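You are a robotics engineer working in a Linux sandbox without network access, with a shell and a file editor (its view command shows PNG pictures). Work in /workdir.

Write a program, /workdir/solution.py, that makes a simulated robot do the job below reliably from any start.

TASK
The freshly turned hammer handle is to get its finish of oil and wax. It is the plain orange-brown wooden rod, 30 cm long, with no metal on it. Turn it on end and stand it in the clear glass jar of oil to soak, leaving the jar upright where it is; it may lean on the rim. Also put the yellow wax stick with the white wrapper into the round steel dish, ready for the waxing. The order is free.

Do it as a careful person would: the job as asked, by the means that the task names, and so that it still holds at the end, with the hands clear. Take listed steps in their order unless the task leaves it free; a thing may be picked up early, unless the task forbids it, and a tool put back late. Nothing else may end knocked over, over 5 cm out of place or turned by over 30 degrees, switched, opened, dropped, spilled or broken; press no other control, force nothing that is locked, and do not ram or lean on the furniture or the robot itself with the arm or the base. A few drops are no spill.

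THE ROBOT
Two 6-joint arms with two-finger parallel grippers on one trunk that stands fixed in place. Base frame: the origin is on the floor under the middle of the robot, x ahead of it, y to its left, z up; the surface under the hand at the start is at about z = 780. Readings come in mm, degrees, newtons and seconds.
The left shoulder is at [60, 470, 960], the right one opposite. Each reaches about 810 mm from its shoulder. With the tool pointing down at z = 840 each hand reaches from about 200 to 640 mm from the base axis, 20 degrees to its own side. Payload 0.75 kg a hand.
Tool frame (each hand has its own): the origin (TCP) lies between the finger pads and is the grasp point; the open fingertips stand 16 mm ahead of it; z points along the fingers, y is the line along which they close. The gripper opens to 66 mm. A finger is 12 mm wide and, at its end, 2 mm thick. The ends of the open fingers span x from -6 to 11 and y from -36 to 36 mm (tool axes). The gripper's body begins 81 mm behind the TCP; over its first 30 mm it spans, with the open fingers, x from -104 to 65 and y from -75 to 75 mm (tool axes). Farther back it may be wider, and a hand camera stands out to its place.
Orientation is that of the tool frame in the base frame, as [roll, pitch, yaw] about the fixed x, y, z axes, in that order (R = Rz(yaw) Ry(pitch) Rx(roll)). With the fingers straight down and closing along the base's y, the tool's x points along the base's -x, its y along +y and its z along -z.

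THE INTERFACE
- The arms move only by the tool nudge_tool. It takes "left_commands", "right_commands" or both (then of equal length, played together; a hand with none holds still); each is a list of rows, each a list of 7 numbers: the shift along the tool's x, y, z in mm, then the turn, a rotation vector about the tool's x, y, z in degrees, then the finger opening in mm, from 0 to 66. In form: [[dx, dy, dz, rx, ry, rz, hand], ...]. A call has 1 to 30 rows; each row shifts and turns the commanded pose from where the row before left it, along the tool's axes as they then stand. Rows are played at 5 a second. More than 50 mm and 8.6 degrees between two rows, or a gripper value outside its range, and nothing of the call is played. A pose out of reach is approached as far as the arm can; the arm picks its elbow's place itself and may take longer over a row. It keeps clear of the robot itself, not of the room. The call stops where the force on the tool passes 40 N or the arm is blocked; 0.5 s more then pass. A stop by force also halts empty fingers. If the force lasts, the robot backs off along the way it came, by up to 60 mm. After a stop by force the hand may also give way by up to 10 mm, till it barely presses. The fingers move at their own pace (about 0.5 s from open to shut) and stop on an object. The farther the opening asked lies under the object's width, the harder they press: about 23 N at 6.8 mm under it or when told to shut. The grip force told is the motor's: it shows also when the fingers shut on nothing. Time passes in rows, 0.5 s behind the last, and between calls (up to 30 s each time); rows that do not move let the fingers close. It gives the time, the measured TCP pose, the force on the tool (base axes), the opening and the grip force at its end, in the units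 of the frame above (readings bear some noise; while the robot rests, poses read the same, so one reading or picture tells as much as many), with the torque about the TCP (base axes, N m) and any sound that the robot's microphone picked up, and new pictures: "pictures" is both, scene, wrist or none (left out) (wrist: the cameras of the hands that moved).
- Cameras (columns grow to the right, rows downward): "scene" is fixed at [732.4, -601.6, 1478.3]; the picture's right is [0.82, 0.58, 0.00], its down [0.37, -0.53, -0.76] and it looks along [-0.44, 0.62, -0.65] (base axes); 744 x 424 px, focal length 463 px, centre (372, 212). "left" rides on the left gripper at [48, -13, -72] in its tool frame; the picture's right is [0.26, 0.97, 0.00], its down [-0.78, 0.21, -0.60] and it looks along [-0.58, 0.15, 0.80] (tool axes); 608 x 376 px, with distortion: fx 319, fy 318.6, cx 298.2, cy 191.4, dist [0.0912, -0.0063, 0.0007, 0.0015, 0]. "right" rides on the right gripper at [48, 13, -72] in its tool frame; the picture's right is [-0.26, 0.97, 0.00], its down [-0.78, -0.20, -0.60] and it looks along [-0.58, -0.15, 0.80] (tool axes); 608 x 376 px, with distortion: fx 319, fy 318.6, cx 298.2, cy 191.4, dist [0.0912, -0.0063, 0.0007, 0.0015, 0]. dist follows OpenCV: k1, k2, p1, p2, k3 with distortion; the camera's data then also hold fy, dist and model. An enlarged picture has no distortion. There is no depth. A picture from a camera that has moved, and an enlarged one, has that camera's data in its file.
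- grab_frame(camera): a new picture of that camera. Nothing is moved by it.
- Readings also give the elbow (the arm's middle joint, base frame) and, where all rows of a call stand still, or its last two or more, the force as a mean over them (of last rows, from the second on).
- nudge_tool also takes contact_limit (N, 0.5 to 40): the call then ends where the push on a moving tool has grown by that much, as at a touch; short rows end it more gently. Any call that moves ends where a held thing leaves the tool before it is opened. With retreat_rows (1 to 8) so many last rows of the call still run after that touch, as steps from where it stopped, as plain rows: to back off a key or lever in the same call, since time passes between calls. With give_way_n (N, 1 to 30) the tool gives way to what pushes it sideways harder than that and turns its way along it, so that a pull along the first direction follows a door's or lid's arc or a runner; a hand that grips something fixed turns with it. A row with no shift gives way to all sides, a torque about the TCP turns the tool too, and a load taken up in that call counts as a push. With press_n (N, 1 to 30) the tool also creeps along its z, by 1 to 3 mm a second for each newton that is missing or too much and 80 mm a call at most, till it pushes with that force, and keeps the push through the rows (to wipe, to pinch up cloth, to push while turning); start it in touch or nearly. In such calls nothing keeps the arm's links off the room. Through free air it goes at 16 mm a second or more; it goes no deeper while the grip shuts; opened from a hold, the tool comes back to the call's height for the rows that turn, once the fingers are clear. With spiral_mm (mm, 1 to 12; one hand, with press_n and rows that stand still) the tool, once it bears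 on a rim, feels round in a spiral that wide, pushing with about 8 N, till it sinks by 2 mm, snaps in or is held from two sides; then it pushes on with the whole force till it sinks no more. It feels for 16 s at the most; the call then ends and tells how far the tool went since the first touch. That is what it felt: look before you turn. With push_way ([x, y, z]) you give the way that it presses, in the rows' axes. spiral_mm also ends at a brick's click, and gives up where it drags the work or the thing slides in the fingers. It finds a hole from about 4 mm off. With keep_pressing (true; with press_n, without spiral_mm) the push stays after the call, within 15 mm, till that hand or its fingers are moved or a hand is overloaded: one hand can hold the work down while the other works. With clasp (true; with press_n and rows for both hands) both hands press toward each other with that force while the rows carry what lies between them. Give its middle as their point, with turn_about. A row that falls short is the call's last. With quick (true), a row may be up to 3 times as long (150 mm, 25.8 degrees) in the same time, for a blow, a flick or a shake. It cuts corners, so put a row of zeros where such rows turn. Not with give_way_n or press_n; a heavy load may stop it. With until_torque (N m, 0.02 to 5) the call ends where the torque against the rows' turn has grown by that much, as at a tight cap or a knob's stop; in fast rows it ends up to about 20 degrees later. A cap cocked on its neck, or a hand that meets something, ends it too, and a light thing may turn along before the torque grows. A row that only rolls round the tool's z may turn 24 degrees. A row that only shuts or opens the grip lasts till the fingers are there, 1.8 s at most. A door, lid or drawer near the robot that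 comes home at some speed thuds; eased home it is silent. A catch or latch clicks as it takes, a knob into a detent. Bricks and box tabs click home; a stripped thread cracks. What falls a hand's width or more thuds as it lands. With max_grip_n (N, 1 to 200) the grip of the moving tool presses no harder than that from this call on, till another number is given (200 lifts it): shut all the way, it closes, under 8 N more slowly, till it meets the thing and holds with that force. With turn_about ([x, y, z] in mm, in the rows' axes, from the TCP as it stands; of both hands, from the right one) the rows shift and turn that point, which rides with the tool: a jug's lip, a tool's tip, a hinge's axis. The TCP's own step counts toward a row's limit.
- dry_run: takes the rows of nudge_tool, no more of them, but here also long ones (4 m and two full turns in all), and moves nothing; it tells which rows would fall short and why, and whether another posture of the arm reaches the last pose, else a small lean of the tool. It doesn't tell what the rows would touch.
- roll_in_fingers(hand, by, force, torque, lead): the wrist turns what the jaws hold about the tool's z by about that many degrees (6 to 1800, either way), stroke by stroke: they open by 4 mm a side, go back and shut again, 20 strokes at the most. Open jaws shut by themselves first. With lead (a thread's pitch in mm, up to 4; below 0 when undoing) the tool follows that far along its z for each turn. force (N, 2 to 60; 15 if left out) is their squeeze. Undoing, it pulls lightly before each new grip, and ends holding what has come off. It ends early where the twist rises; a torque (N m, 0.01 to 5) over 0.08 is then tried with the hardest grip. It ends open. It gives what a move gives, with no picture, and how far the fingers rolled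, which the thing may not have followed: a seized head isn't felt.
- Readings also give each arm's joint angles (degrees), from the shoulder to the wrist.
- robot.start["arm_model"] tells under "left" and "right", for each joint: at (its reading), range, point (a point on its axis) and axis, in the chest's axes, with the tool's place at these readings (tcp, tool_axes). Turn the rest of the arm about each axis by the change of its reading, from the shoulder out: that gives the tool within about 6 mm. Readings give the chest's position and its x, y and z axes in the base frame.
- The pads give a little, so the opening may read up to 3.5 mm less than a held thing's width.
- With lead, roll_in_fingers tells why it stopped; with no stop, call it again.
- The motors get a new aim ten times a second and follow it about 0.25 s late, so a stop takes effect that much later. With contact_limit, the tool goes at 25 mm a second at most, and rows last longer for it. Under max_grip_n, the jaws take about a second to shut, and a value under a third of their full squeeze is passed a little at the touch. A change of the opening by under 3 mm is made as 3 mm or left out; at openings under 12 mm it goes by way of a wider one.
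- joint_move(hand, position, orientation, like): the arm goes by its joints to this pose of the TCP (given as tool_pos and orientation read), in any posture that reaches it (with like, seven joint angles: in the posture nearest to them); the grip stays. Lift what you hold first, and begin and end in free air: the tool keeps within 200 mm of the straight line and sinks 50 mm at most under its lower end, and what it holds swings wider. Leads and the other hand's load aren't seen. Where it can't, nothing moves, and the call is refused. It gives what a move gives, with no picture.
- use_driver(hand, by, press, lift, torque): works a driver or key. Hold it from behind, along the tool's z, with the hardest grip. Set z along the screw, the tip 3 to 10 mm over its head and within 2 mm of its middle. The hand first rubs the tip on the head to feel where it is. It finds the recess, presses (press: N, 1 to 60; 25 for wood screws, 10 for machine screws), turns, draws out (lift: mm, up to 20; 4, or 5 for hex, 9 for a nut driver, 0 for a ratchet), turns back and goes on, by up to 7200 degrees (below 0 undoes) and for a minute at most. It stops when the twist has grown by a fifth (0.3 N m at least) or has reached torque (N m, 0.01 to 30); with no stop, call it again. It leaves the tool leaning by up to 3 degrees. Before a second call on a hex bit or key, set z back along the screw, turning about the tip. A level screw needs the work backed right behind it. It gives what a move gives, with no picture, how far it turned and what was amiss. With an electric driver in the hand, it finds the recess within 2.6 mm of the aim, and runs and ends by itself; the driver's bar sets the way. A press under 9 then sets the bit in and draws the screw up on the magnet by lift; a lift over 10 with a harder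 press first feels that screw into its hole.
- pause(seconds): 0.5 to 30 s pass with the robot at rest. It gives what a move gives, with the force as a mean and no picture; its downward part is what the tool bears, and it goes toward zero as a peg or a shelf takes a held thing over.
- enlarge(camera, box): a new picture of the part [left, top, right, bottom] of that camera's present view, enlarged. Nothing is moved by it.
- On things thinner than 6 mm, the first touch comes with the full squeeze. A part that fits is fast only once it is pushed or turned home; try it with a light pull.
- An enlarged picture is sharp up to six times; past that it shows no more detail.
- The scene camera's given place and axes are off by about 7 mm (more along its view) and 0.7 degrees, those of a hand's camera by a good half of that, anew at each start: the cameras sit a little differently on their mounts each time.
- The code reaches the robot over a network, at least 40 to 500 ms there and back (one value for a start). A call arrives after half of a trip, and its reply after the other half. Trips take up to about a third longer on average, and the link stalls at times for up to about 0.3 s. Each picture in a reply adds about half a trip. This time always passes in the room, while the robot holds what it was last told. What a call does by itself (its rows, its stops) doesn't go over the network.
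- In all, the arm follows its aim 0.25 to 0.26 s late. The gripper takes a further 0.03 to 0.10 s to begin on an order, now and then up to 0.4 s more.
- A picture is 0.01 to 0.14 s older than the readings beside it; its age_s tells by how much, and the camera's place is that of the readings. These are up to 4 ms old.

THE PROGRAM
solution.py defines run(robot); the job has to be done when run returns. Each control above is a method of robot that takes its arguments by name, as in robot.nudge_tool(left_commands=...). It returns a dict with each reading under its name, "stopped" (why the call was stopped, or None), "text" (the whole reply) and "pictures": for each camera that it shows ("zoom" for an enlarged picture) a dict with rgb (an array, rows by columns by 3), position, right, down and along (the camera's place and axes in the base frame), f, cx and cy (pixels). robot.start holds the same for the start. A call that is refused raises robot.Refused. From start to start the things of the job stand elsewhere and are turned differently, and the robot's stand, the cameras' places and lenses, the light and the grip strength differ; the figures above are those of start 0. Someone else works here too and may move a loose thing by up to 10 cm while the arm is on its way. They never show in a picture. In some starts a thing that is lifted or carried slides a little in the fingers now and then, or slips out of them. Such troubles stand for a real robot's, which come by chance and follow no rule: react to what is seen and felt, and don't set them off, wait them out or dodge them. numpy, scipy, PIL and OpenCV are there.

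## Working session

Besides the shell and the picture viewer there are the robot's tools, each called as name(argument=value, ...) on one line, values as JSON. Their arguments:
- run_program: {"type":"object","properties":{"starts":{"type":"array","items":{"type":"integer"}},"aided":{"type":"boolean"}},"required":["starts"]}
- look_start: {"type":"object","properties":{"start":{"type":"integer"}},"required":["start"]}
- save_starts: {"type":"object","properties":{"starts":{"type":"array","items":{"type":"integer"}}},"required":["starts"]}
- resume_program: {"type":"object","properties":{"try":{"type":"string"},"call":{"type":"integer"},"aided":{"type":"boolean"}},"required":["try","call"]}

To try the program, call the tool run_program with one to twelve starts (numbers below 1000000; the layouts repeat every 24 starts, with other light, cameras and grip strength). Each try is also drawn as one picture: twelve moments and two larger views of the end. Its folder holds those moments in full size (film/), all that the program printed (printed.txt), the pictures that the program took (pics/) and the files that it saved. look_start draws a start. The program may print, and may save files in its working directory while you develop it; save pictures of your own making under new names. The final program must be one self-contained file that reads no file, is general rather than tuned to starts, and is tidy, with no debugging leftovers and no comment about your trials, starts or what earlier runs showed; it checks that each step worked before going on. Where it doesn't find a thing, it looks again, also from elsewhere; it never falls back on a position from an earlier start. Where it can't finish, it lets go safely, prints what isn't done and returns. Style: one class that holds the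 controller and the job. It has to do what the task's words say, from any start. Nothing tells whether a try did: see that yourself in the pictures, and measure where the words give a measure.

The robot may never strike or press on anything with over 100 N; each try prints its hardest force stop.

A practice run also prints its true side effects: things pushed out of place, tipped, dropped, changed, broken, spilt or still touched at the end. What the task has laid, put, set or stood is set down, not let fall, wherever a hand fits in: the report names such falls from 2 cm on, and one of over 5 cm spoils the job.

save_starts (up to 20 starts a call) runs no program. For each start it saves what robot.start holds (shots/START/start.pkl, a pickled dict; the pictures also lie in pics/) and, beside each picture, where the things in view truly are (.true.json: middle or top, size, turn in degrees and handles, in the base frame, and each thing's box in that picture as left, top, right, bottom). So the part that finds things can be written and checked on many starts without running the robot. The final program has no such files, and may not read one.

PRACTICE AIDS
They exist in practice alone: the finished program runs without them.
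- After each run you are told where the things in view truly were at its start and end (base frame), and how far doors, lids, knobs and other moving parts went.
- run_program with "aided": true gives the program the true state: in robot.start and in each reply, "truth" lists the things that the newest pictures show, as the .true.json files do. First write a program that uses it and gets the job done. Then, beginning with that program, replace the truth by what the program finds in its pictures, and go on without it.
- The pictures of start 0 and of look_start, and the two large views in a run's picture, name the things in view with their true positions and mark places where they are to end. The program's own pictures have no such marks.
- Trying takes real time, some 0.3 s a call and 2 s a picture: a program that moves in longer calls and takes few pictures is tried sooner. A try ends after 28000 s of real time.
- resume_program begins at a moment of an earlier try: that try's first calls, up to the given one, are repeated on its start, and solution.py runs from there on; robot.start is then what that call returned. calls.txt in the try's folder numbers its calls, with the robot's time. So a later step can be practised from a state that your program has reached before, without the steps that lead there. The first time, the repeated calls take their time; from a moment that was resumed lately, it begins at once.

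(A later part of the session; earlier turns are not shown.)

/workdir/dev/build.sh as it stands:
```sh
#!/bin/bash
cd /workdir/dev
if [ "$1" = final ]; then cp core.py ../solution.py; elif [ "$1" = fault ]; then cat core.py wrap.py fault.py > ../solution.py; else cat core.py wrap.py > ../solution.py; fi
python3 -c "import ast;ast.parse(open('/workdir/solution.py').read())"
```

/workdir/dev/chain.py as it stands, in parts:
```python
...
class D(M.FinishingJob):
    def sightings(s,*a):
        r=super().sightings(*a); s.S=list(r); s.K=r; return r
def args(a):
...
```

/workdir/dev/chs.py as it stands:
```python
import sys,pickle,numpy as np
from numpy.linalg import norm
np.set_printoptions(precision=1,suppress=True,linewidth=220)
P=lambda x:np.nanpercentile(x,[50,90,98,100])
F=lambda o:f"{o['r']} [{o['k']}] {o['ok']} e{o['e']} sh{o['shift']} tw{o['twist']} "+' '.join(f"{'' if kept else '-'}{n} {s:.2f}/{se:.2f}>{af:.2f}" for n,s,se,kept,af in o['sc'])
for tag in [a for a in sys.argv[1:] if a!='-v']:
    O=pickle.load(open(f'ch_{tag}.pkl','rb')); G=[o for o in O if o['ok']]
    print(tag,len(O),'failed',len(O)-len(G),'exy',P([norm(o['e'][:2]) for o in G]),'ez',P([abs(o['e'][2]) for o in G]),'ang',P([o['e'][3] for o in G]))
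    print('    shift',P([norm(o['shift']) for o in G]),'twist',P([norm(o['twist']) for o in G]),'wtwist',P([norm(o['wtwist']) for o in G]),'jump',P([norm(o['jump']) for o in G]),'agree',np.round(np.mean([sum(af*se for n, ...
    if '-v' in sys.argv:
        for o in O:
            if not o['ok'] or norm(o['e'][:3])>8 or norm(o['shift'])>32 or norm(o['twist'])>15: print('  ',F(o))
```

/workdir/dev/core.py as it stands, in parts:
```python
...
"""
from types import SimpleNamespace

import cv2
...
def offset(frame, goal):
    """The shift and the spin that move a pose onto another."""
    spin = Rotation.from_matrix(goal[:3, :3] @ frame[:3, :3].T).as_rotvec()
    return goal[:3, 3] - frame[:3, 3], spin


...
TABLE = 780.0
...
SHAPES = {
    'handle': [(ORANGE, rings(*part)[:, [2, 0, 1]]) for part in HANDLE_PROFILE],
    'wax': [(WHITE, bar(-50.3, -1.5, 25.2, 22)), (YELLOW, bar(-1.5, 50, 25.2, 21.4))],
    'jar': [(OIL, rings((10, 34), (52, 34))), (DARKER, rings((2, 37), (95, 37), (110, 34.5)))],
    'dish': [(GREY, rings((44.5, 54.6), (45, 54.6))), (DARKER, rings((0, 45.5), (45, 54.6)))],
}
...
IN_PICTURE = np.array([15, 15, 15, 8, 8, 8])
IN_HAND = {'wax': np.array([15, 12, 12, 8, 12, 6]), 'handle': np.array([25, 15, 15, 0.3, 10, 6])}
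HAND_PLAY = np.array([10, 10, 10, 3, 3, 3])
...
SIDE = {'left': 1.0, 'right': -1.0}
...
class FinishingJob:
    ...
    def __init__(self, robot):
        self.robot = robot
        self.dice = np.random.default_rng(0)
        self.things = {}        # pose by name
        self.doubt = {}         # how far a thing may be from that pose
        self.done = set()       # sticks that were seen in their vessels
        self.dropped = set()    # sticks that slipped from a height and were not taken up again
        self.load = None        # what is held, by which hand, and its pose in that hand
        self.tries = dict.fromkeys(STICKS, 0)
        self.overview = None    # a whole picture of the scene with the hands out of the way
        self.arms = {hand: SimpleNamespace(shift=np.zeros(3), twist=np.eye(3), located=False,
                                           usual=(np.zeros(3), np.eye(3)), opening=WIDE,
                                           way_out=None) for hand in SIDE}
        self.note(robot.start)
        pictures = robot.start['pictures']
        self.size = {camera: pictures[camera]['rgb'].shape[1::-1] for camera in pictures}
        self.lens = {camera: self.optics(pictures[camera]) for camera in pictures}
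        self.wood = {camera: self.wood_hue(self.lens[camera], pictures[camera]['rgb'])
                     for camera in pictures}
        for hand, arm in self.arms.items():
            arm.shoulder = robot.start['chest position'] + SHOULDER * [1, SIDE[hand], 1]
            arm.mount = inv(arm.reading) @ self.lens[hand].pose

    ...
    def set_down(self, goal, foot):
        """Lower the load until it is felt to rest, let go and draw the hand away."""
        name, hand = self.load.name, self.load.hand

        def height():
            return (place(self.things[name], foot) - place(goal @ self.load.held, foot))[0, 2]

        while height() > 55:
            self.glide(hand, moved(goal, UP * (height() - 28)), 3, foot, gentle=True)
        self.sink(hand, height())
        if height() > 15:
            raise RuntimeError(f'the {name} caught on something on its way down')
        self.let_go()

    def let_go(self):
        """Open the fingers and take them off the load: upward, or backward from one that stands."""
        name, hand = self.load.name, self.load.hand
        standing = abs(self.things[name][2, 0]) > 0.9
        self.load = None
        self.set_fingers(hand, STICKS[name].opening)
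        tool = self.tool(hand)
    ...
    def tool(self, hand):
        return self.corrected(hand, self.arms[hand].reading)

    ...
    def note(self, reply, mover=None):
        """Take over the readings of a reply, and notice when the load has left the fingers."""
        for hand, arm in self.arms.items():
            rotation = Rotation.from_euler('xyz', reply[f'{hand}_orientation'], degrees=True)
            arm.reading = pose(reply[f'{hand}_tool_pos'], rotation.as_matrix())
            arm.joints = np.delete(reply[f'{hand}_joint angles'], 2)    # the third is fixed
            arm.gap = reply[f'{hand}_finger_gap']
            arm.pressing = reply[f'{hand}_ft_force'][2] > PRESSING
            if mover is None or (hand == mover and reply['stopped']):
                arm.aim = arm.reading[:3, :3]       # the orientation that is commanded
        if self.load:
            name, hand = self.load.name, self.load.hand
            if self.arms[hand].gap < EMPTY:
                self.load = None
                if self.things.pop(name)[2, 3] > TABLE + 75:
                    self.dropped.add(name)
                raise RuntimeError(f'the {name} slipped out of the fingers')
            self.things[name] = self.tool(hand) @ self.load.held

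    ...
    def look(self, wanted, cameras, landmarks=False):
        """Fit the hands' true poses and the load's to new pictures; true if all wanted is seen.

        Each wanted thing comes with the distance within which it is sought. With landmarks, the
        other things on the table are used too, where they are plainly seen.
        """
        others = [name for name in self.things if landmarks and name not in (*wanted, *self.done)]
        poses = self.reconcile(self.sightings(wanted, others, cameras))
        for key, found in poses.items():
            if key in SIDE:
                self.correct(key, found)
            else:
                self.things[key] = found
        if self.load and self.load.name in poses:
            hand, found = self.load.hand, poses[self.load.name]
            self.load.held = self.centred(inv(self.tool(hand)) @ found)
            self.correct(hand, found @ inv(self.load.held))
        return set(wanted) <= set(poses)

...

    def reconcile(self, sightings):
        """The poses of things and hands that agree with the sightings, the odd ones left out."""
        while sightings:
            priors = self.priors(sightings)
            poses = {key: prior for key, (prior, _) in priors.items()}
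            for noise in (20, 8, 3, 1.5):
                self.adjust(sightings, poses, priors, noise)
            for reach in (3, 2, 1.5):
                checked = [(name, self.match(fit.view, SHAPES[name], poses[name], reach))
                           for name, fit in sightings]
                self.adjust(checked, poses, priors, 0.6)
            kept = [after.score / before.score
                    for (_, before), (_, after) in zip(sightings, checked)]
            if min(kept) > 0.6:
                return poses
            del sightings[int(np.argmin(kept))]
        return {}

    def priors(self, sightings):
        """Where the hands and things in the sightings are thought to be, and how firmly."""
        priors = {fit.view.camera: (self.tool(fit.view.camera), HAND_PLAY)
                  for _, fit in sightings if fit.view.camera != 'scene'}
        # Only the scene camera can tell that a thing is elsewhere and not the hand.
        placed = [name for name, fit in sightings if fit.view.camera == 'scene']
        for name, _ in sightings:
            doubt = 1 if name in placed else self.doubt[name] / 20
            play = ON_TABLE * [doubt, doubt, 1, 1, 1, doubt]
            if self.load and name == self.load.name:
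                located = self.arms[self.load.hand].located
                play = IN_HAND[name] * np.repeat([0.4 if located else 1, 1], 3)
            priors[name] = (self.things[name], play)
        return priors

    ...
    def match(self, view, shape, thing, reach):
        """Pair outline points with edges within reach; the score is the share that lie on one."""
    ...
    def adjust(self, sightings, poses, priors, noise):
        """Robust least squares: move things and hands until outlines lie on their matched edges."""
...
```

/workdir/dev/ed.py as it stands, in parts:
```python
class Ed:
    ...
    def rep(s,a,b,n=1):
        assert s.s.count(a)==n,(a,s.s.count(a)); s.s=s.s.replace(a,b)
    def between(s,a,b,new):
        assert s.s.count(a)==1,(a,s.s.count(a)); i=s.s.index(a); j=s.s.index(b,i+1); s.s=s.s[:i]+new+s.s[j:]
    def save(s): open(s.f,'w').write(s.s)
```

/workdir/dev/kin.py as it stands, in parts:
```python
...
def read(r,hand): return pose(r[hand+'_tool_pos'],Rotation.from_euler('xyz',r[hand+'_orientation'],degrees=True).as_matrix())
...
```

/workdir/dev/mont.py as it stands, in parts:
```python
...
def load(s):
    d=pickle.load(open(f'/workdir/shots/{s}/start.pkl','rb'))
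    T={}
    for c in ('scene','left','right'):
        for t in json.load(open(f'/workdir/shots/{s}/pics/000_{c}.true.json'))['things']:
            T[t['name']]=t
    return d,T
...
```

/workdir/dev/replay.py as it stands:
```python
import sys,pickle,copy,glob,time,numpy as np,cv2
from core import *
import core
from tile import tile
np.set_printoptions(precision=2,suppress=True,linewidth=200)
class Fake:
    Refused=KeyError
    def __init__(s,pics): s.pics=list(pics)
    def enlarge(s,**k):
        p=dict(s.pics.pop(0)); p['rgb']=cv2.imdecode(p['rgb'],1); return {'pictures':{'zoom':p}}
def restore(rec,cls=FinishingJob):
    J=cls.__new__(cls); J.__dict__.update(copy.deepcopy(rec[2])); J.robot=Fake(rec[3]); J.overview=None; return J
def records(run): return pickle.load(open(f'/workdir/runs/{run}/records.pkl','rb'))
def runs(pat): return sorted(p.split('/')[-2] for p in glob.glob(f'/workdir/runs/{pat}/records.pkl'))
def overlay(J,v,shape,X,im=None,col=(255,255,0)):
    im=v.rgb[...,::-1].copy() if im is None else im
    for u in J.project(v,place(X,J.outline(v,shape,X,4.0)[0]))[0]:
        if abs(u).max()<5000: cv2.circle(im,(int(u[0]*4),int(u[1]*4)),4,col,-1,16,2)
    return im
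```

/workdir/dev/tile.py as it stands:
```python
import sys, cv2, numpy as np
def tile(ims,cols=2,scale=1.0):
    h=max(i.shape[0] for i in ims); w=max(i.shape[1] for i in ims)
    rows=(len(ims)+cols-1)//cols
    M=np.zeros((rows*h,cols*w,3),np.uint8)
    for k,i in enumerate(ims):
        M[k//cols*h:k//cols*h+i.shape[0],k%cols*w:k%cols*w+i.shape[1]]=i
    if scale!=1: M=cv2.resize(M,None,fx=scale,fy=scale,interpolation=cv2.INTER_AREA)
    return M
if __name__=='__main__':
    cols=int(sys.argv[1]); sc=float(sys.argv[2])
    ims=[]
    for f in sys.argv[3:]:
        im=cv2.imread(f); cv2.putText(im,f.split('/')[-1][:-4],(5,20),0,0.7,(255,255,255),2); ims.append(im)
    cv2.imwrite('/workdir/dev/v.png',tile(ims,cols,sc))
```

```bash
cd /workdir/dev && cat > e11.py <<'E'
from ed import Ed
e=Ed('core.py')
e.rep('from types import SimpleNamespace\n','from itertools import combinations\nfrom types import SimpleNamespace\n')
e.between('    def reconcile(self','    def priors(self','''    def reconcile(self, sightings):
        """The poses of things and hands by the best-proven group of sightings that agree."""
        groups = [group for count in range(len(sightings))
                  for group in combinations(sightings, count + 1)]
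        groups.sort(key=lambda group: -sum(fit.score * fit.seen for _, fit in group))
        for group in groups:
            priors = self.priors(group)
            poses = {key: prior for key, (prior, _) in priors.items()}
            for noise in (20, 8, 3, 1.5):
                self.adjust(group, poses, priors, noise)
            for reach in (3, 2, 1.5):
                checked = [(name, self.match(fit.view, SHAPES[name], poses[name], reach))
                           for name, fit in group]
                self.adjust(checked, poses, priors, 0.6)
            kept = [after.score / before.score for (_, before), (_, after) in zip(group, checked)]
            leaps = [norm(offset(self.tool(key), poses[key])[0]) for key in poses if key in SIDE]
            if min(kept) > 0.6 and max(leaps, default=0) < 4 * HAND_PLAY[0]:
                return poses
        return {}

''')
e.save()
E
cat ed.py; python3 e11.py && sed -n '/def reconcile/,/def adrift/p' core.py
python3 - <<'E'
s=open('/workdir/dev/chain.py').read()
s=s.replace("r=super().sightings(*a); s.S=list(r); s.K=r; return r","r=super().sightings(*a); s.S=list(r); s.K=[]; return r\n    def priors(s,g): s.K=list(g); return super().priors(g)")
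open('/workdir/dev/chain.py','w').write(s)
s=open('/workdir/dev/chs.py').read()
s=s.replace("O=pickle.load(open(f'ch_{tag}.pkl','rb'));","O=pickle.load(open(f'ch_{tag}.pkl','rb')); O=[o for o in O if o['r'] in RS];")
s=s.replace("for tag in [a for","RS=set.intersection(*[{o['r'] for o in pickle.load(open(f'ch_{a}.pkl','rb'))} for a in sys.argv[1:] if a!='-v'])\nfor tag in [a for")
open('/workdir/dev/chs.py','w').write(s)
E
cp core.py cv1.py; sed "s/np.array(\[15, 12, 12, 8, 12, 6\])/np.array([15, 12, 12, 1.5, 12, 6])/" core.py > cv2_.py; diff cv1.py cv2_.py
echo "021* 022* 023* 027* 028_start133 029_start113 012_start89 036_start164 037_start33[369]" > set.txt
set -f; time python3 chain.py cv1 v1 wax $(cat set.txt) && python3 chs.py base v1
```

```text
class Ed:
    def __init__(s,f='core.py'): s.f=f; s.s=open(f).read()
    def rep(s,a,b,n=1):
        assert s.s.count(a)==n,(a,s.s.count(a)); s.s=s.s.replace(a,b)
    def between(s,a,b,new):
        assert s.s.count(a)==1,(a,s.s.count(a)); i=s.s.index(a); j=s.s.index(b,i+1); s.s=s.s[:i]+new+s.s[j:]
    def save(s): open(s.f,'w').write(s.s)
    def reconcile(self, sightings):
        """The poses of things and hands by the best-proven group of sightings that agree."""
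        groups = [group for count in range(len(sightings))
                  for group in combinations(sightings, count + 1)]
        groups.sort(key=lambda group: -sum(fit.score * fit.seen for _, fit in group))
        for group in groups:
            priors = self.priors(group)
            poses = {key: prior for key, (prior, _) in priors.items()}
            for noise in (20, 8, 3, 1.5):
                self.adjust(group, poses, priors, noise)
            for reach in (3, 2, 1.5):
                checked = [(name, self.match(fit.view, SHAPES[name], poses[name], reach))
                           for name, fit in group]
                self.adjust(checked, poses, priors, 0.6)
            kept = [after.score / before.score for (_, before), (_, after) in zip(group, checked)]
            leaps = [norm(offset(self.tool(key), poses[key])[0]) for key in poses if key in SIDE]
            if min(kept) > 0.6 and max(leaps, default=0) < 4 * HAND_PLAY[0]:
                return poses
        return {}

    def priors(self, sightings):
        """Where the hands and things in the sightings are thought to be, and how firmly."""
        priors = {fit.view.camera: (self.tool(fit.view.camera), HAND_PLAY)
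                  for _, fit in sightings if fit.view.camera != 'scene'}
        # Only the scene camera can tell that a thing is elsewhere and not the hand.
        placed = [name for name, fit in sightings if fit.view.camera == 'scene']
        for name, _ in sightings:
            doubt = 1 if name in placed else self.doubt[name] / 20
            play = ON_TABLE * [doubt, doubt, 1, 1, 1, doubt]
            if self.load and name == self.load.name:
                located = self.arms[self.load.hand].located
                play = IN_HAND[name] * np.repeat([0.4 if located else 1, 1], 3)
            priors[name] = (self.things[name], play)
        return priors

    def adrift(self, view):
128c128
< IN_HAND = {'wax': np.array([15, 12, 12, 8, 12, 6]), 'handle': np.array([25, 15, 15, 0.3, 10, 6])}
---
> IN_HAND = {'wax': np.array([15, 12, 12, 1.5, 12, 6]), 'handle': np.array([25, 15, 15, 0.3, 10, 6])}
base 176 failed 4 exy [ 1.5  6.4 27.8 39.1] ez [ 1.6  3.3  7.6 10.6] ang [ 1.6  3.9  7.2 10.9]
    shift [10.6 28.3 40.6 57.2] twist [ 5.4 18.6 65.4 88.4] wtwist [ 4.6  7.5 11.2 11.8] jump [ 3.4 14.8 28.4 57.6] agree 2.348
v1 176 failed 4 exy [ 1.4  6.4 16.5 22.2] ez [ 1.6  4.1  8.8 10.6] ang [ 1.6  3.9  7.2 10.9]
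    shift [10.3 25.4 31.  34. ] twist [ 5.4 14.  25.4 32.5] wtwist [ 4.4  7.5 11.2 11.8] jump [ 3.1 12.4 24.  44.2] agree 2.375
real	4m39.247s
user	8m30.383s
sys	0m4.923s
```

```bash
cd /workdir/dev && python3 - <<'E'
s=open('cv1.py').read()
a="""        others = [name for name in self.things if landmarks and name not in (*wanted, *self.done)]
"""
b="""        if self.load and self.load.name in wanted:
            arm = self.arms[self.load.hand]
            arm.twist = arm.usual[1]
            self.things[self.load.name] = self.tool(self.load.hand) @ self.load.held
"""
open('cv3.py','w').write(s.replace(a,b+a))
open('cv4.py','w').write(s.replace(a,b+a).replace("np.array([15, 12, 12, 8, 12, 6])","np.array([15, 12, 12, 1.5, 12, 6])"))
E
set -f; (python3 chain.py cv2_ v2 wax $(cat set.txt); python3 chain.py cv3 v3 wax $(cat set.txt); python3 chain.py cv4 v4 wax $(cat set.txt); python3 chs.py base v1 v2 v3 v4)
```

```text
Still running in the background as job /tmp/bash_jobs.1000/433e19c76ad1 (pid 12625).
```

```bash
cat /tmp/bash_jobs.1000/433e19c76ad1/stdout /tmp/bash_jobs.1000/433e19c76ad1/stderr; cd /workdir/dev; python3 chs.py v3 -v | cut -c1-230; python3 chs.py v2 -v | cut -c1-230
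```

```text
base 176 failed 4 exy [ 1.5  6.4 27.8 39.1] ez [ 1.6  3.3  7.6 10.6] ang [ 1.6  3.9  7.2 10.9]
    shift [10.6 28.3 40.6 57.2] twist [ 5.4 18.6 65.4 88.4] wtwist [ 4.6  7.5 11.2 11.8] jump [ 3.4 14.8 28.4 57.6] agree 2.348
v1 176 failed 4 exy [ 1.4  6.4 16.5 22.2] ez [ 1.6  4.1  8.8 10.6] ang [ 1.6  3.9  7.2 10.9]
    shift [10.3 25.4 31.  34. ] twist [ 5.4 14.  25.4 32.5] wtwist [ 4.4  7.5 11.2 11.8] jump [ 3.1 12.4 24.  44.2] agree 2.375
v2 176 failed 4 exy [ 1.4  5.9 13.2 18.8] ez [ 1.4  3.5  6.8 11.7] ang [ 1.6  3.5  6.9 10.7]
    shift [ 9.8 24.5 31.8 34.4] twist [ 5.  10.1 19.  34.2] wtwist [ 4.3  7.2 10.9 11.8] jump [ 3.1 14.1 28.  45.4] agree 2.392
v3 176 failed 7 exy [ 1.4  5.4  7.1 17.5] ez [ 1.3  3.1  8.9 12.1] ang [1.7 3.3 6.9 9.7]
    shift [ 9.1 23.9 29.  33.8] twist [ 4.9 10.3 12.8 17.6] wtwist [ 4.1  6.7 10.4 11.9] jump [ 3.1 12.3 24.5 44.6] agree 2.424
v4 176 failed 7 exy [ 1.5  4.9  8.9 14.6] ez [ 1.3  3.5  8.9 14.9] ang [1.7 3.3 7.  9.3]
    shift [ 9.6 24.4 30.4 35.1] twist [ 4.   7.9 10.3 11.4] wtwist [ 4.2  6.9 10.8 11.8] jump [ 3.4 12.3 21.3 45.7] agree 2.401
v3 176 failed 7 exy [ 1.4  5.4  7.1 17.5] ez [ 1.3  3.1  8.9 12.1] ang [1.7 3.3 6.9 9.7]
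    shift [ 9.1 23.9 29.  33.8] twist [ 4.9 10.3 12.8 17.6] wtwist [ 4.1  6.7 10.4 11.9] jump [ 3.1 12.3 24.5 44.6] agree 2.424
   022_start202 [21] True e[-3.1 -4.5 -9.3  0.6] sh[ -4.2  -1.1 -10. ] tw[ 1.2  1.8 -1.5] s:w 0.95/0.39>0.95 s:d 0.84/0.76>0.84 r:d 0.71/0.68>0.71 l:w 1.00/0.41>1.00
   022_start202 [22] True e[ -4.7  -4.5 -12.1   0.3] sh[ -5.   -2.  -12.1] tw[ 0.7  1.3 -1.2] s:w 0.91/0.36>0.91 s:d 0.84/0.76>0.80 r:d 0.73/0.79>0.73 l:w 1.00/0.41>1.00
   022_start206 [11] False e[83.5 16.4 -1.2  3.8] sh[ 6.9  9.9 -1.8] tw[-3.8  1.   1. ] 
   022_start218 [11] False e[ 21.9 -60.9   6.6   4.6] sh[-11.3   4.4  -6.4] tw[ 4.4 -2.3 -4. ] 
   022_start219 [20] True e[6.3 4.1 4.2 8.5] sh[ 7.2 10.3  1.8] tw[-0.8 -7.1 -7.7] s:d 0.86/0.46>0.85 r:w 0.53/0.49>0.53 r:d 0.91/1.00>0.91 l:w 1.00/0.45>1.00
   022_start220 [11] False e[-44.3  -7.9   1.3   3.8] sh[-6.3 -0.1 -1.3] tw[ 2.3 -0.7  3.2] 
   022_start220 [12] False e[-43.7  -7.6   1.1   3.8] sh[-6.3 -0.1 -1.3] tw[ 2.3 -0.7  3.2] 
   022_start220 [13] False e[-42.8  -7.8   1.2   3. ] sh[-6.3 -0.1 -1.3] tw[ 2.3 -0.7  3.2] 
   022_start220 [14] False e[-42.4  -7.4   1.3   4.5] sh[-6.3 -0.1 -1.3] tw[ 2.3 -0.7  3.2] 
   023_start220 [11] True e[-16.6   5.7   8.4   1.8] sh[20.5 11.8  7.5] tw[ 7.5 -0.8  1.8] -s:w 0.94/0.38>0.01 l:w 0.97/0.69>0.80 l:d 0.93/0.93>0.95 r:w 0.86/0.35>0.85
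   023_start220 [12] True e[-6.3  1.7  5.1  2.2] sh[29.5  7.9  4.4] tw[ 2.3 -0.5 -0.5] -s:w 0.68/0.38>0.10 l:w 0.95/0.67>0.96 l:d 0.94/0.93>0.95 r:w 0.86/0.35>0.86
   023_start220 [13] True e[ 0.9 -1.   1.6  0.9] sh[33.2  6.   0.5] tw[ 0.4 -1.   0.9] l:w 0.97/0.66>0.97 l:d 0.84/0.72>0.83 r:w 0.86/0.35>0.86 r:d 0.71/0.28>0.71
   027_start236 [31] True e[ -0.3 -13.9   5.2   4.4] sh[ 13.9 -26.8  -8. ] tw[-2.8 -0.5  2.4] s:d 0.87/0.39>0.85 r:w 0.55/0.64>0.51 r:d 0.87/0.52>0.85 l:w 0.67/0.41>0.56 l:d 0.68/0.30>0.66
   027_start236 [32] True e[ 3.1 -5.8 10.1  2.7] sh[ 16.3 -22.1  -1.8] tw[-2.3  0.2 -0.4] s:w 0.50/0.36>0.45 s:d 0.87/0.40>0.82 r:d 0.88/0.55>0.87 l:w 0.54/0.39>0.72
   028_start133 [31] False e[nan nan nan nan] sh[ -8.1  -9.3 -26.1] tw[ 2.4 -0.  -4.8] -s:w 0.50/0.39>0.07 s:d 0.80/0.64>0.80 l:d 0.90/0.59>0.90
   036_start164 [29] True e[nan nan nan nan] sh[-4.4 -0.  -3.7] tw[11.8  3.3 12.6] s:w 0.55/0.75>0.51 s:d 0.88/0.86>0.89 r:w 0.94/0.42>0.70 r:d 0.87/0.86>0.88 l:w 0.59/0.38>0.57
v2 176 failed 4 exy [ 1.4  5.9 13.2 18.8] ez [ 1.4  3.5  6.8 11.7] ang [ 1.6  3.5  6.9 10.7]
    shift [ 9.8 24.5 31.8 34.4] twist [ 5.  10.1 19.  34.2] wtwist [ 4.3  7.2 10.9 11.8] jump [ 3.1 14.1 28.  45.4] agree 2.392
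   021_start202 [26] True e[ 0.4 -7.8  3.4  2.2] sh[ -4.7 -12.4   0.6] tw[-3.3 -0.4 -3.4] r:w 0.93/0.59>0.94 r:d 0.63/0.96>0.61 l:w 0.87/0.39>0.87
   021_start202 [27] True e[ 0.9 -9.2  3.8  2.6] sh[ -4.  -13.2   1. ] tw[-3.2 -0.1 -3.9] r:w 0.90/0.60>0.88 r:d 0.61/1.00>0.61 l:w 0.82/0.39>0.82
   022_start202 [21] True e[-2.9 -5.1 -9.   1.6] sh[-4.2 -1.4 -9.9] tw[ 0.8  0.7 -1.7] s:w 0.98/0.40>0.93 s:d 0.86/0.74>0.83 r:d 0.68/0.59>0.68 l:w 1.00/0.41>1.00
   022_start202 [22] True e[ -4.6  -5.  -11.7   1. ] sh[ -4.8  -2.4 -12. ] tw[ 0.9  0.5 -1.6] s:w 0.93/0.37>0.91 s:d 0.82/0.76>0.82 r:d 0.72/0.68>0.72 l:w 1.00/0.42>1.00
   022_start206 [11] False e[82.9 17.5 -1.9  0.4] sh[ 6.9  9.9 -1.8] tw[-1.  -2.2  0.6] 
   022_start218 [11] False e[ 21.9 -60.7   6.7   2.6] sh[-11.3   4.4  -6.4] tw[ 3.  -3.1 -6.6] 
   022_start219 [20] True e[6.7 4.3 4.1 8.2] sh[ 7.5 10.4  1.8] tw[-0.9 -6.6 -7.8] s:d 0.86/0.46>0.84 r:w 0.53/0.49>0.53 r:d 0.91/1.00>0.91 l:w 1.00/0.41>1.00
   022_start219 [21] True e[ 2.3  8.5 -1.5  3.9] sh[ 5.1 10.4 -2.3] tw[-1.  -3.1 -6.1] s:d 0.84/0.42>0.87 r:w 0.59/0.76>0.61 r:d 0.89/0.81>0.90 l:w 0.93/0.45>0.93
   022_start219 [22] True e[ 2.8 10.6 -1.7  4. ] sh[ 5.7 12.9 -2.1] tw[-1.4 -3.3 -6.6] s:d 0.84/0.43>0.83 r:w 0.51/0.61>0.51 r:d 0.90/0.85>0.90 l:w 1.00/0.45>1.00
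   022_start220 [11] False e[-44.6  -7.9   1.3   3.5] sh[-6.3 -0.1 -1.3] tw[ 4.  -0.6  1.6] 
   022_start220 [12] True e[-17.7   6.1   7.5   2.3] sh[18.7 12.   5.9] tw[ 5.  -0.3  2.2] l:w 0.95/0.64>0.85 l:d 0.87/0.89>0.94 r:w 0.74/0.35>0.77
   022_start220 [13] True e[-2.8  1.1  2.7  1.7] sh[31.   8.   3.6] tw[ 4.  -1.2 -0.5] l:w 0.61/0.59>0.79 l:d 0.87/0.70>0.88 r:w 0.73/0.35>0.78 r:d 0.50/0.35>0.53
   022_start220 [14] True e[0.2 0.2 1.2 2.4] sh[33.6  6.5  0. ] tw[ 3.5 -1.7 -1.2] l:w 0.87/0.65>0.86 l:d 0.91/0.67>0.90 r:w 0.82/0.35>0.81 r:d 0.59/0.30>0.60
   023_start220 [11] True e[-6.3  1.7  5.5  3.4] sh[29.9  7.9  4.5] tw[ 3.2  0.1 -2. ] -s:w 0.93/0.37>0.02 l:w 0.96/0.72>0.94 l:d 0.93/0.93>0.95 r:w 0.82/0.33>0.85
   023_start220 [12] True e[-4.4  1.5  3.6  3.3] sh[31.9  7.6  3.2] tw[ 2.8 -0.5 -1.9] l:w 0.94/0.69>0.94 l:d 0.95/0.93>0.95 r:w 0.84/0.34>0.86
   023_start220 [13] True e[-0.2  1.3  2.   3.5] sh[33.5  7.9  0.5] tw[ 2.6 -1.  -2.2] l:w 0.97/0.66>0.97 l:d 0.84/0.72>0.84 r:w 0.86/0.35>0.84 r:d 0.70/0.28>0.71
   027_start236 [31] True e[ -1.3 -15.3   5.9   6.1] sh[ 13.4 -26.8  -7.8] tw[-1.3 -0.5  4. ] s:d 0.91/0.42>0.88 r:w 0.48/0.61>0.59 r:d 0.82/0.59>0.86 l:w 0.66/0.41>0.56 l:d 0.67/0.29>0.66
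   027_start236 [32] True e[ -1.5 -15.7   6.1   7.7] sh[ 14.1 -25.8  -8.4] tw[-1.3 -0.6  5.5] s:d 0.80/0.37>0.81 r:d 0.87/0.52>0.85 l:w 0.69/0.38>0.69
   028_start133 [15] True e[nan nan nan nan] sh[ -4.5 -13.3 -14. ] tw[ 6.3  0.9 13.9] s:d 0.83/0.74>0.83 l:w 0.81/0.74>0.81 l:d 0.96/0.86>0.96 r:w 0.82/0.39>0.77
   028_start133 [16] True e[nan nan nan nan] sh[ -0.3 -16.8 -16.8] tw[ 9.   1.2 23.6] -s:w 0.62/0.33>0.02 s:d 0.81/0.73>0.80 l:w 0.69/0.77>0.63 l:d 0.95/0.74>0.96 r:w 0.73/0.34>0.75
   028_start133 [17] True e[nan nan nan nan] sh[  3.  -21.9 -16.4] tw[12.9 -0.4 31.6] -s:w 0.50/0.61>0.06 s:d 0.80/0.73>0.79 l:w 0.59/0.80>0.60 l:d 0.95/0.71>0.96 r:w 0.83/0.41>0.78
   028_start133 [19] True e[nan nan nan nan] sh[-20.   -3.4  -4. ] tw[ 3.6 -1.1 14.8] s:w 0.54/0.58>0.36 s:d 0.83/0.75>0.82 l:w 0.57/0.84>0.59 l:d 0.95/0.71>0.96 r:w 0.63/0.48>0.61
   028_start133 [23] True e[nan nan nan nan] sh[ -9.8 -13.5 -18.7] tw[ 4.2 -3.7 15.7] s:d 0.82/0.83>0.82 l:w 0.88/0.80>0.88 l:d 0.95/1.00>0.95 r:w 0.64/0.37>0.64
   028_start133 [24] True e[nan nan nan nan] sh[ -6.8 -12.8 -18.1] tw[ 6.  -8.8 16.9] s:d 0.86/0.80>0.85 l:w 0.60/0.55>0.62 l:d 0.94/0.90>0.95 r:w 0.72/0.47>0.76
   028_start133 [25] True e[nan nan nan nan] sh[ -6.1 -11.6 -20.2] tw[ 6.7 -9.3 17.5] s:d 0.84/0.81>0.84 l:d 0.91/0.58>0.90 r:w 0.77/0.44>0.77
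   028_start133 [28] True e[nan nan nan nan] sh[ -5.6  -8.  -13.6] tw[ 4.8 -9.2 13.1] s:d 0.85/0.79>0.84 l:w 0.77/0.53>0.77 l:d 0.94/1.00>0.94 r:w 0.49/0.68>0.41
   028_start133 [29] False e[nan nan nan nan] sh[ -5.6  -8.  -13.6] tw[ 4.8 -9.2 13.1] -s:w 0.83/0.37>0.07 s:d 0.85/0.74>0.84 l:d 0.90/0.54>0.89
   028_start133 [30] True e[nan nan nan nan] sh[ -9.8  -8.4 -19.7] tw[ 5.  -9.8 13.6] s:d 0.85/0.72>0.83 l:w 0.66/0.47>0.65 l:d 0.90/0.63>0.90 r:w 0.67/0.48>0.77
   028_start133 [31] True e[nan nan nan nan] sh[ -9.9  -8.2 -19.7] tw[ 4.9 -9.8 13.4] s:d 0.81/0.67>0.80 l:w 0.59/0.55>0.59 l:d 0.90/0.58>0.89
```

```bash
cd /workdir/dev && set -f; (python3 chain.py core_v11 hb handle $(cat set.txt); python3 chain.py cv4 h4 handle $(cat set.txt); python3 chs.py hb h4;  python3 chs.py h4 -v | cut -c1-200 | grep -v nan)
```

```text
hb 166 failed 3 exy [ 3.   5.6 15.4 17.8] ez [ 1.8  3.4 16.4 26.3] ang [87.9 89.  89.9 90. ]
    shift [11.  25.4 40.  43.9] twist [ 4.1  7.   8.1 10.9] wtwist [ 4.4  6.7 12.4 12.9] jump [ 2.9 20.3 30.1 45.2] agree 2.644
h4 166 failed 3 exy [ 3.   5.4 15.6 18.6] ez [ 1.9  3.5 16.4 27.6] ang [88.  89.  89.9 90. ]
    shift [11.3 25.4 40.4 43.9] twist [4.4 6.7 8.1 8.3] wtwist [ 4.3  6.7 12.  12.9] jump [ 2.7 20.3 30.4 45.2] agree 2.645
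h4 166 failed 3 exy [ 3.   5.4 15.6 18.6] ez [ 1.9  3.5 16.4 27.6] ang [88.  89.  89.9 90. ]
    shift [11.3 25.4 40.4 43.9] twist [4.4 6.7 8.1 8.3] wtwist [ 4.3  6.7 12.  12.9] jump [ 2.7 20.3 30.4 45.2] agree 2.645
   021_start200 [45] True e[ 0.   2.7 -2.3 84.3] sh[-29.   18.6  -1.8] tw[ 2.4 -2.3 -3.4] s:h 0.99/0.80>0.99 s:j 0.74/1.00>0.74 l:h 0.86/0.37>0.80 l:j 0.76/1.00>0.77
   021_start200 [46] True e[ 0.1  3.2 -2.7 88.6] sh[-31.   19.9  -1.7] tw[ 2.3 -2.3 -3. ] s:h 0.90/0.90>0.90 s:j 0.71/0.94>0.71 l:h 0.84/0.55>0.84 l:j 0.75/0.95>0.75
   021_start200 [47] True e[ 0.8  1.3 -1.1 88.4] sh[-30.7  19.7  -1.7] tw[ 2.4 -2.3 -2.6] s:h 0.88/0.89>0.88 s:j 0.69/0.87>0.69 l:h 0.83/0.66>0.84 l:j 0.74/0.93>0.72
   021_start205 [31] True e[-7.7 -5.1 -9.4 86.8] sh[ 1.6 -8.7  1.6] tw[ 5.1 -1.2 -6.1] s:h 0.99/0.71>1.00 s:j 0.68/0.94>0.70 l:h 0.89/0.50>0.83 l:j 0.64/0.99>0.63
   021_start205 [32] True e[-7.3 -6.2 -9.2 87.4] sh[ 1.7 -9.   1.5] tw[ 5.1 -1.2 -6. ] s:h 0.98/0.70>0.97 s:j 0.70/0.91>0.68 l:h 0.91/0.52>0.88 l:j 0.61/0.95>0.61
   022_start213 [29] True e[-11.8   1.4  -2.1  54.8] sh[ 6.6 -0.5  6.2] tw[ 5.2 -0.8  3.7] s:h 0.98/0.65>0.98 s:j 0.80/1.00>0.80 r:j 0.66/0.72>0.62
   022_start217 [23] False e[ 52.8 -59.5 -10.2  87.2] sh[-0.8  6.6 -1.7] tw[2.2 0.  1.8] 
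   022_start217 [24] False e[ 53.6 -59.5 -10.1  85.1] sh[-0.8  6.6 -1.7] tw[2.2 0.  1.8] 
   023_start222 [23] False e[-17.2  28.7  -3.4  85.3] sh[-7.2 -1.4 -4.9] tw[-1.6  2.   2.4] 
   027_start237 [38] True e[ -8.3 -12.7 -20.3  79.3] sh[ 19.9 -39.1   0.7] tw[0.4 4.8 5.8] s:h 0.99/0.87>0.94 s:j 0.69/0.99>0.67 l:h 0.88/0.56>0.85 l:j 0.62/0.98>0.63
   027_start237 [39] True e[ -9.7 -13.5 -15.3  85.8] sh[ 18.6 -37.1   0.5] tw[0.2 4.7 6.3] s:h 0.92/0.59>0.86 s:j 0.67/0.92>0.66 l:h 0.87/0.59>0.86 l:j 0.65/0.95>0.63
   027_start237 [40] True e[-10.2 -15.6 -19.3  84.7] sh[ 19.1 -37.9   0.4] tw[0.2 4.7 6.6] s:h 0.93/0.58>0.79 s:j 0.67/0.94>0.68 l:h 0.92/0.59>0.92 l:j 0.61/0.93>0.60
   027_start237 [41] True e[ -9.5 -14.5 -27.6  85.3] sh[ 19.5 -38.4   0.3] tw[0.1 4.7 6.6] s:h 0.93/0.57>0.82 s:j 0.67/0.88>0.66 l:h 0.86/0.72>0.84 l:j 0.60/0.89>0.60
```

```bash
cd /workdir && R=runs/027_start237; grep -n -E 'INJECT|FAULT|SETBACK' $R/log.txt; sed -n '/^GRASP handle/,$p' $R/log.txt | cut -c1-200 | tail -52 | head -42; ls $R/d3[78]* $R/d41*; python3 dev/tile.py 3 0.7 $R/d38_*.jpg $R/d41_*.jpg
```

```text
1:FAULT drop-over wax
31:SETBACK RuntimeError('the right hand stays 24 mm short of its goal')
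69:INJECT drop at [336.4 189.8 888.1]
70:SETBACK RuntimeError('the wax slipped out of the fingers')
[36] #136 refresh() -> False: s:d 0.76/1.00 s:j 0.67/1.00
   #137 fingers l 66.0 -> 66.0 0.1
   #138 swing l [43.8 10.1 95.1 -9.9 40.7 12.6] -> [-0.3 -1.9  0.6  0.3  0.7 -0.2] at [ 441.2  115.8 1015.5] gap 66.0 t 178.6
[37] #140 look({'jar': 18}, ['scene', 'left'], False) -> True: s:j 0.66/1.00 l:j 0.61/0.98
      bias l [ -5.  -16.4   0.7] [ 0.8 -0.8 -1.4] r [-4.5  1.6  0.4] [0.9 3.2 5.2]
      held [17. -0.  3.] axis [ 98.3  -0.  -18.2] rel [-218.2 -179.2   72.1] dir [  0.8 100.    0.8] TRUE [-220. -185.   72.] 91 5.0
   #141 swing r [ 47.2  30.6  76.4 -64.8  60.6 146.5] -> [-0.2  0.1  0.7  0.6  0.2 -0.1] at [ 551.8 -165.6  994.5] gap 24.1 t 182.5
   #142 swing r [  44.6   44.8   62.6 -156.3   34.4  151.5] -> [ 0.1 -1.4  0.8  0.3 -0.6 -0.1] at [ 602.6    9.1 1100.5] gap 24.1 t 185.3
[38] #144 look({'handle': 60, 'jar': 18}, ['scene', 'left'], False) -> True: s:h 0.99/0.89 s:j 0.69/0.99 l:h 0.87/0.57 l:j 0.62/0.98
      bias l [-15.7 -10.7   0.4] [-0.2 -1.7  2. ] r [ 16.5 -34.3  -0. ] [1.  3.2 5.7]
      held [30.9 -0.  -9. ] axis [99.7  0.  -8.1] rel [  8.7 -42.7 287.7] dir [  9.    7.5 -99.3] TRUE [ 17. -30. 308.] 4 45.0
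      berth [  -0.   -0. -100.] cost [2.8 2.7]
   #145 push r [-6.1 45.5  0.5] [-4.5  5.   4.8] got [-4.6 44.6  0.1] [-4.4  4.5  4.4] F [-19.5 -17.8   0.1] gap 24.1 z 1100.2
   #146 push r [-3.   0.5  0. ] [-0.  0.  0.] got [-2.1  1.9 -0.4] [0.  0.  0.1] F [6.2 3.8 1.6] gap 24.1 z 1099.8
[39] #148 look({'handle': 60, 'jar': 18}, ['scene', 'left'], False) -> True: s:h 0.90/0.60 s:j 0.68/0.93 l:h 0.93/0.60 l:j 0.64/0.95
      bias l [-16.1 -11.3   1.9] [-0.2 -2.1  2.5] r [ 15.1 -32.3  -0. ] [1.1 3.2 6.2]
      held [27.8  0.  -6.7] axis [99.8  0.  -7. ] rel [  0.6   4.8 291.7] dir [   1.3    1.5 -100. ] TRUE [ 10.  18. 307.] 3 51.0
      berth [  -0.   -0. -100.] cost [2.4 2.3]
   #149 push r [-2.5 -7.1  0. ] [-0.  0.  0.] got [ -1.5  -1.2 -23.8] [-1.4  1.3  0.3] F [17.8 18.1 -3.3] gap 24.1 z 1076.0
   #150 push r [ 3.1 -1.7 17. ] [ 0. -0.  0.] got [ 3.9 -2.5  6.9] [-0.5  0.7  0.1] F [-0.8  0.2 -9.5] gap 24.1 z 1082.9
   #151 push r [1.4 2.5 9.9] [ 0. -0. -0.] got [ 1.9  1.6 20.6] [ 0.6 -0.5 -0.2] F [-7.4 -4.1 -6.7] gap 24.1 z 1103.5
   #152 push r [-2.1 -0.9  0. ] [ 0. -0.  0.] got [-1.   0.3 -2.3] [-0.1  0.1  0.1] F [21.5 17.3 -5. ] gap 24.1 z 1101.2
[40] #154 look({'handle': 60, 'jar': 18}, ['scene', 'left'], False) -> True: s:h 0.92/0.58 s:j 0.68/0.94 l:h 0.93/0.58 l:j 0.59/0.93
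      bias l [-18.  -10.7  -2.9] [-0.5 -2.2  2.9] r [ 15.5 -32.9  -0. ] [1.1 3.2 6.5]
      held [31.4 -0.  -7.7] axis [99.8  0.  -6.2] rel [  2.2   1.2 289.9] dir [  -1.2    0.1 -100. ] TRUE [ 12.  16. 309.] 5 51.0
      berth [  -0.   -0. -100.] cost [2.9 2.8]
   #155 push r [ -0.4  -1.3 -44.9] [-0. -0.  0.] got [ -5.4  -4.7 -27.4] [ 0.8 -0.8  0.1] F [10.1 11.7  1.4] gap 24.1 z 1073.8
   #156 push r [  2.4   0.8 -17.4] [-0.  0. -0.] got [ 0.9 -1.4 -1.9] [ 0.9 -0.8 -0. ] F [2.  4.5 4.4] gap 24.1 z 1071.9
   #157 push r [ -1.   -0.7 -15.4] [-0.  0. -0.] got [ -0.6  -1.  -16. ] [0. 0. 0.] F [2.8 3.5 4.4] gap 24.1 z 1055.9
[41] #159 look({'handle': 24, 'jar': 18}, ['scene', 'left'], False) -> True: s:h 0.93/0.57 s:j 0.68/0.84 l:h 0.85/0.72 l:j 0.61/0.89
      bias l [-17.5 -11.6  -8.4] [-0.4 -2.4  3.4] r [ 15.8 -33.4  -0. ] [1.1 3.2 6.3]
      held [37.8 -0.  -8. ] axis [99.8 -0.  -5.7] rel [ -3.5  -2.2 237.7] dir [  2.1   3.1 -99.9] TRUE [  8.   9. 264.] 2 50.0
      berth [  -0.   -0. -100.] cost [3.3 3.2]
SET DOWN
   #160 push r [  4.3   3.4 -28.1] [-1.8  1.2 -0. ] got [  4.1   2.1 -33. ] [-2.1  1.4 -0.3] F [-17.8 -17.7   1.1] gap 24.1 z 1022.9
   #161 push r [ -0.  -0. -20.] [0. 0. 0.] got [ -0.5  -0.3 -15.6] [ 0.3 -0.4  0.1] F [3.6 4.3 4. ] gap 24.1 z 1007.3
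   #162 push r [ -0.  -0. -20.] [0. 0. 0.] got [  0.6  -0.3 -21.1] [-0.1  0.1 -0.1] F [-2.3 -0.7  4.2] gap 24.1 z 986.2
   #163 push r [-0. -0. -7.] [0. 0. 0.] got [-0.5 -0.7 -5.2] [ 0.1 -0.1  0. ] F [-1.7 -0.6  3.3] gap 24.1 z 981.0
   #164 push r [-0. -0. -7.] [0. 0. 0.] got [-0.1 -0.1 -7.7] [-0.1  0.1 -0. ] F [-0.8 -0.6  4.3] gap 24.1 z 973.3
   #165 push r [-0. -0. -7.] [0. 0. 0.] got [ 0.3 -0.1 -9.6] [-0.3  0.3 -0. ] F [-11.   -9.9   4.5] gap 24.1 z 963.7
   #166 push r [-0. -0. -7.] [0. 0. 0.] got [ 0.1 -0.6 -5.5] [ 0.2 -0.2 -0.1] F [-3.5 -3.7  4.3] gap 24.1 z 958.2
   #167 push r [-0. -0. -7.] [0. 0. 0.] got [-0.3 -0.2 -9.4] [-0.2  0.3 -0. ] F [-12.5 -11.    6.2] gap 24.1 z 948.8
runs/027_start237/d37_0.jpg
runs/027_start237/d37_1.jpg
runs/027_start237/d38_0.jpg
runs/027_start237/d38_1.jpg
runs/027_start237/d38_2.jpg
runs/027_start237/d38_3.jpg
runs/027_start237/d41_0.jpg
runs/027_start237/d41_1.jpg
runs/027_start237/d41_2.jpg
runs/027_start237/d41_3.jpg
```

View /workdir/dev/v.png

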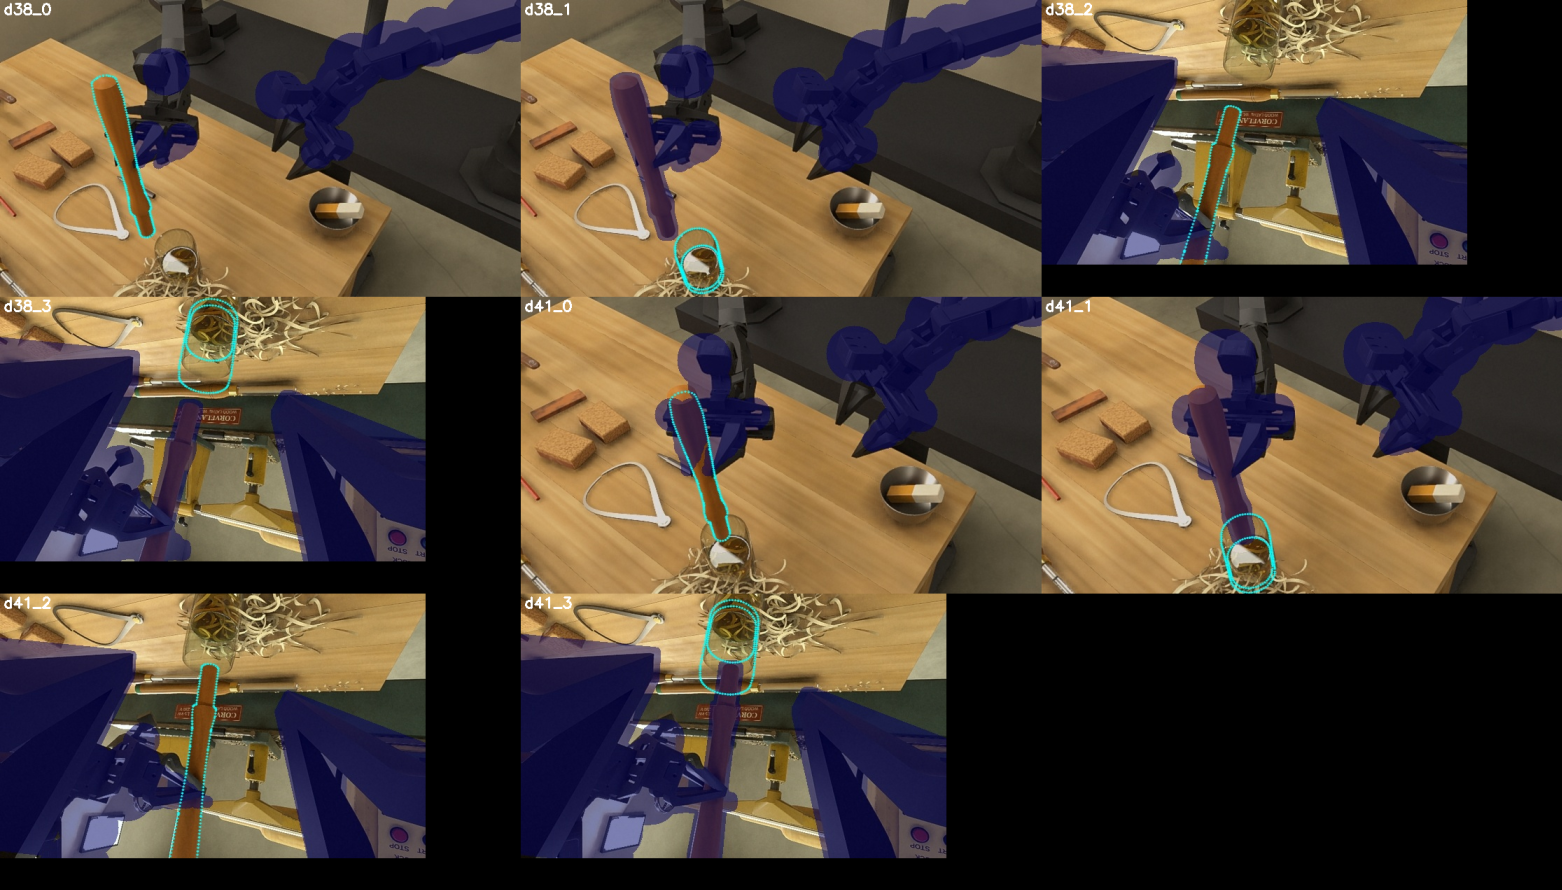

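```bash
cd /workdir/dev && cat > e12.py <<'E'
from ed import Ed
e=Ed('core.py')
e.rep("np.array([15, 12, 12, 8, 12, 6])","np.array([15, 12, 12, 3, 12, 6])")
e.rep("""        others = [name for name in self.things if landmarks and name not in (*wanted, *self.done)]
""","""        if self.load and self.load.name in wanted:
            # A short stick tells little of the hand's twist, and errors in it must not add up.
            arm = self.arms[self.load.hand]
            arm.twist = arm.usual[1]
            self.things[self.load.name] = self.tool(self.load.hand) @ self.load.held
        others = [name for name in self.things if landmarks and name not in (*wanted, *self.done)]
""")
e.rep("""        self.let_go()
        del self.things[name]
""","""        self.let_go()
        self.forget(name)

    def forget(self, name):
        \"\"\"Give up the place of a stick that has left the fingers, and note if it had far to fall.\"\"\"
        if self.things.pop(name)[2, 3] > TABLE + 75:
            self.dropped.add(name)
""")
e.rep("""                if self.things.pop(name)[2, 3] > TABLE + 75:
                    self.dropped.add(name)
                raise""","""                self.forget(name)
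                raise""")
e.rep("# sticks that slipped from a height and were not taken up again","# sticks that fell from a height and were not taken up again")
e.save()
E
python3 e12.py; awk 'length>100' core.py; ./build.sh
```

```text
        """Give up the place of a stick that has left the fingers, and note if it had far to fall."""
```

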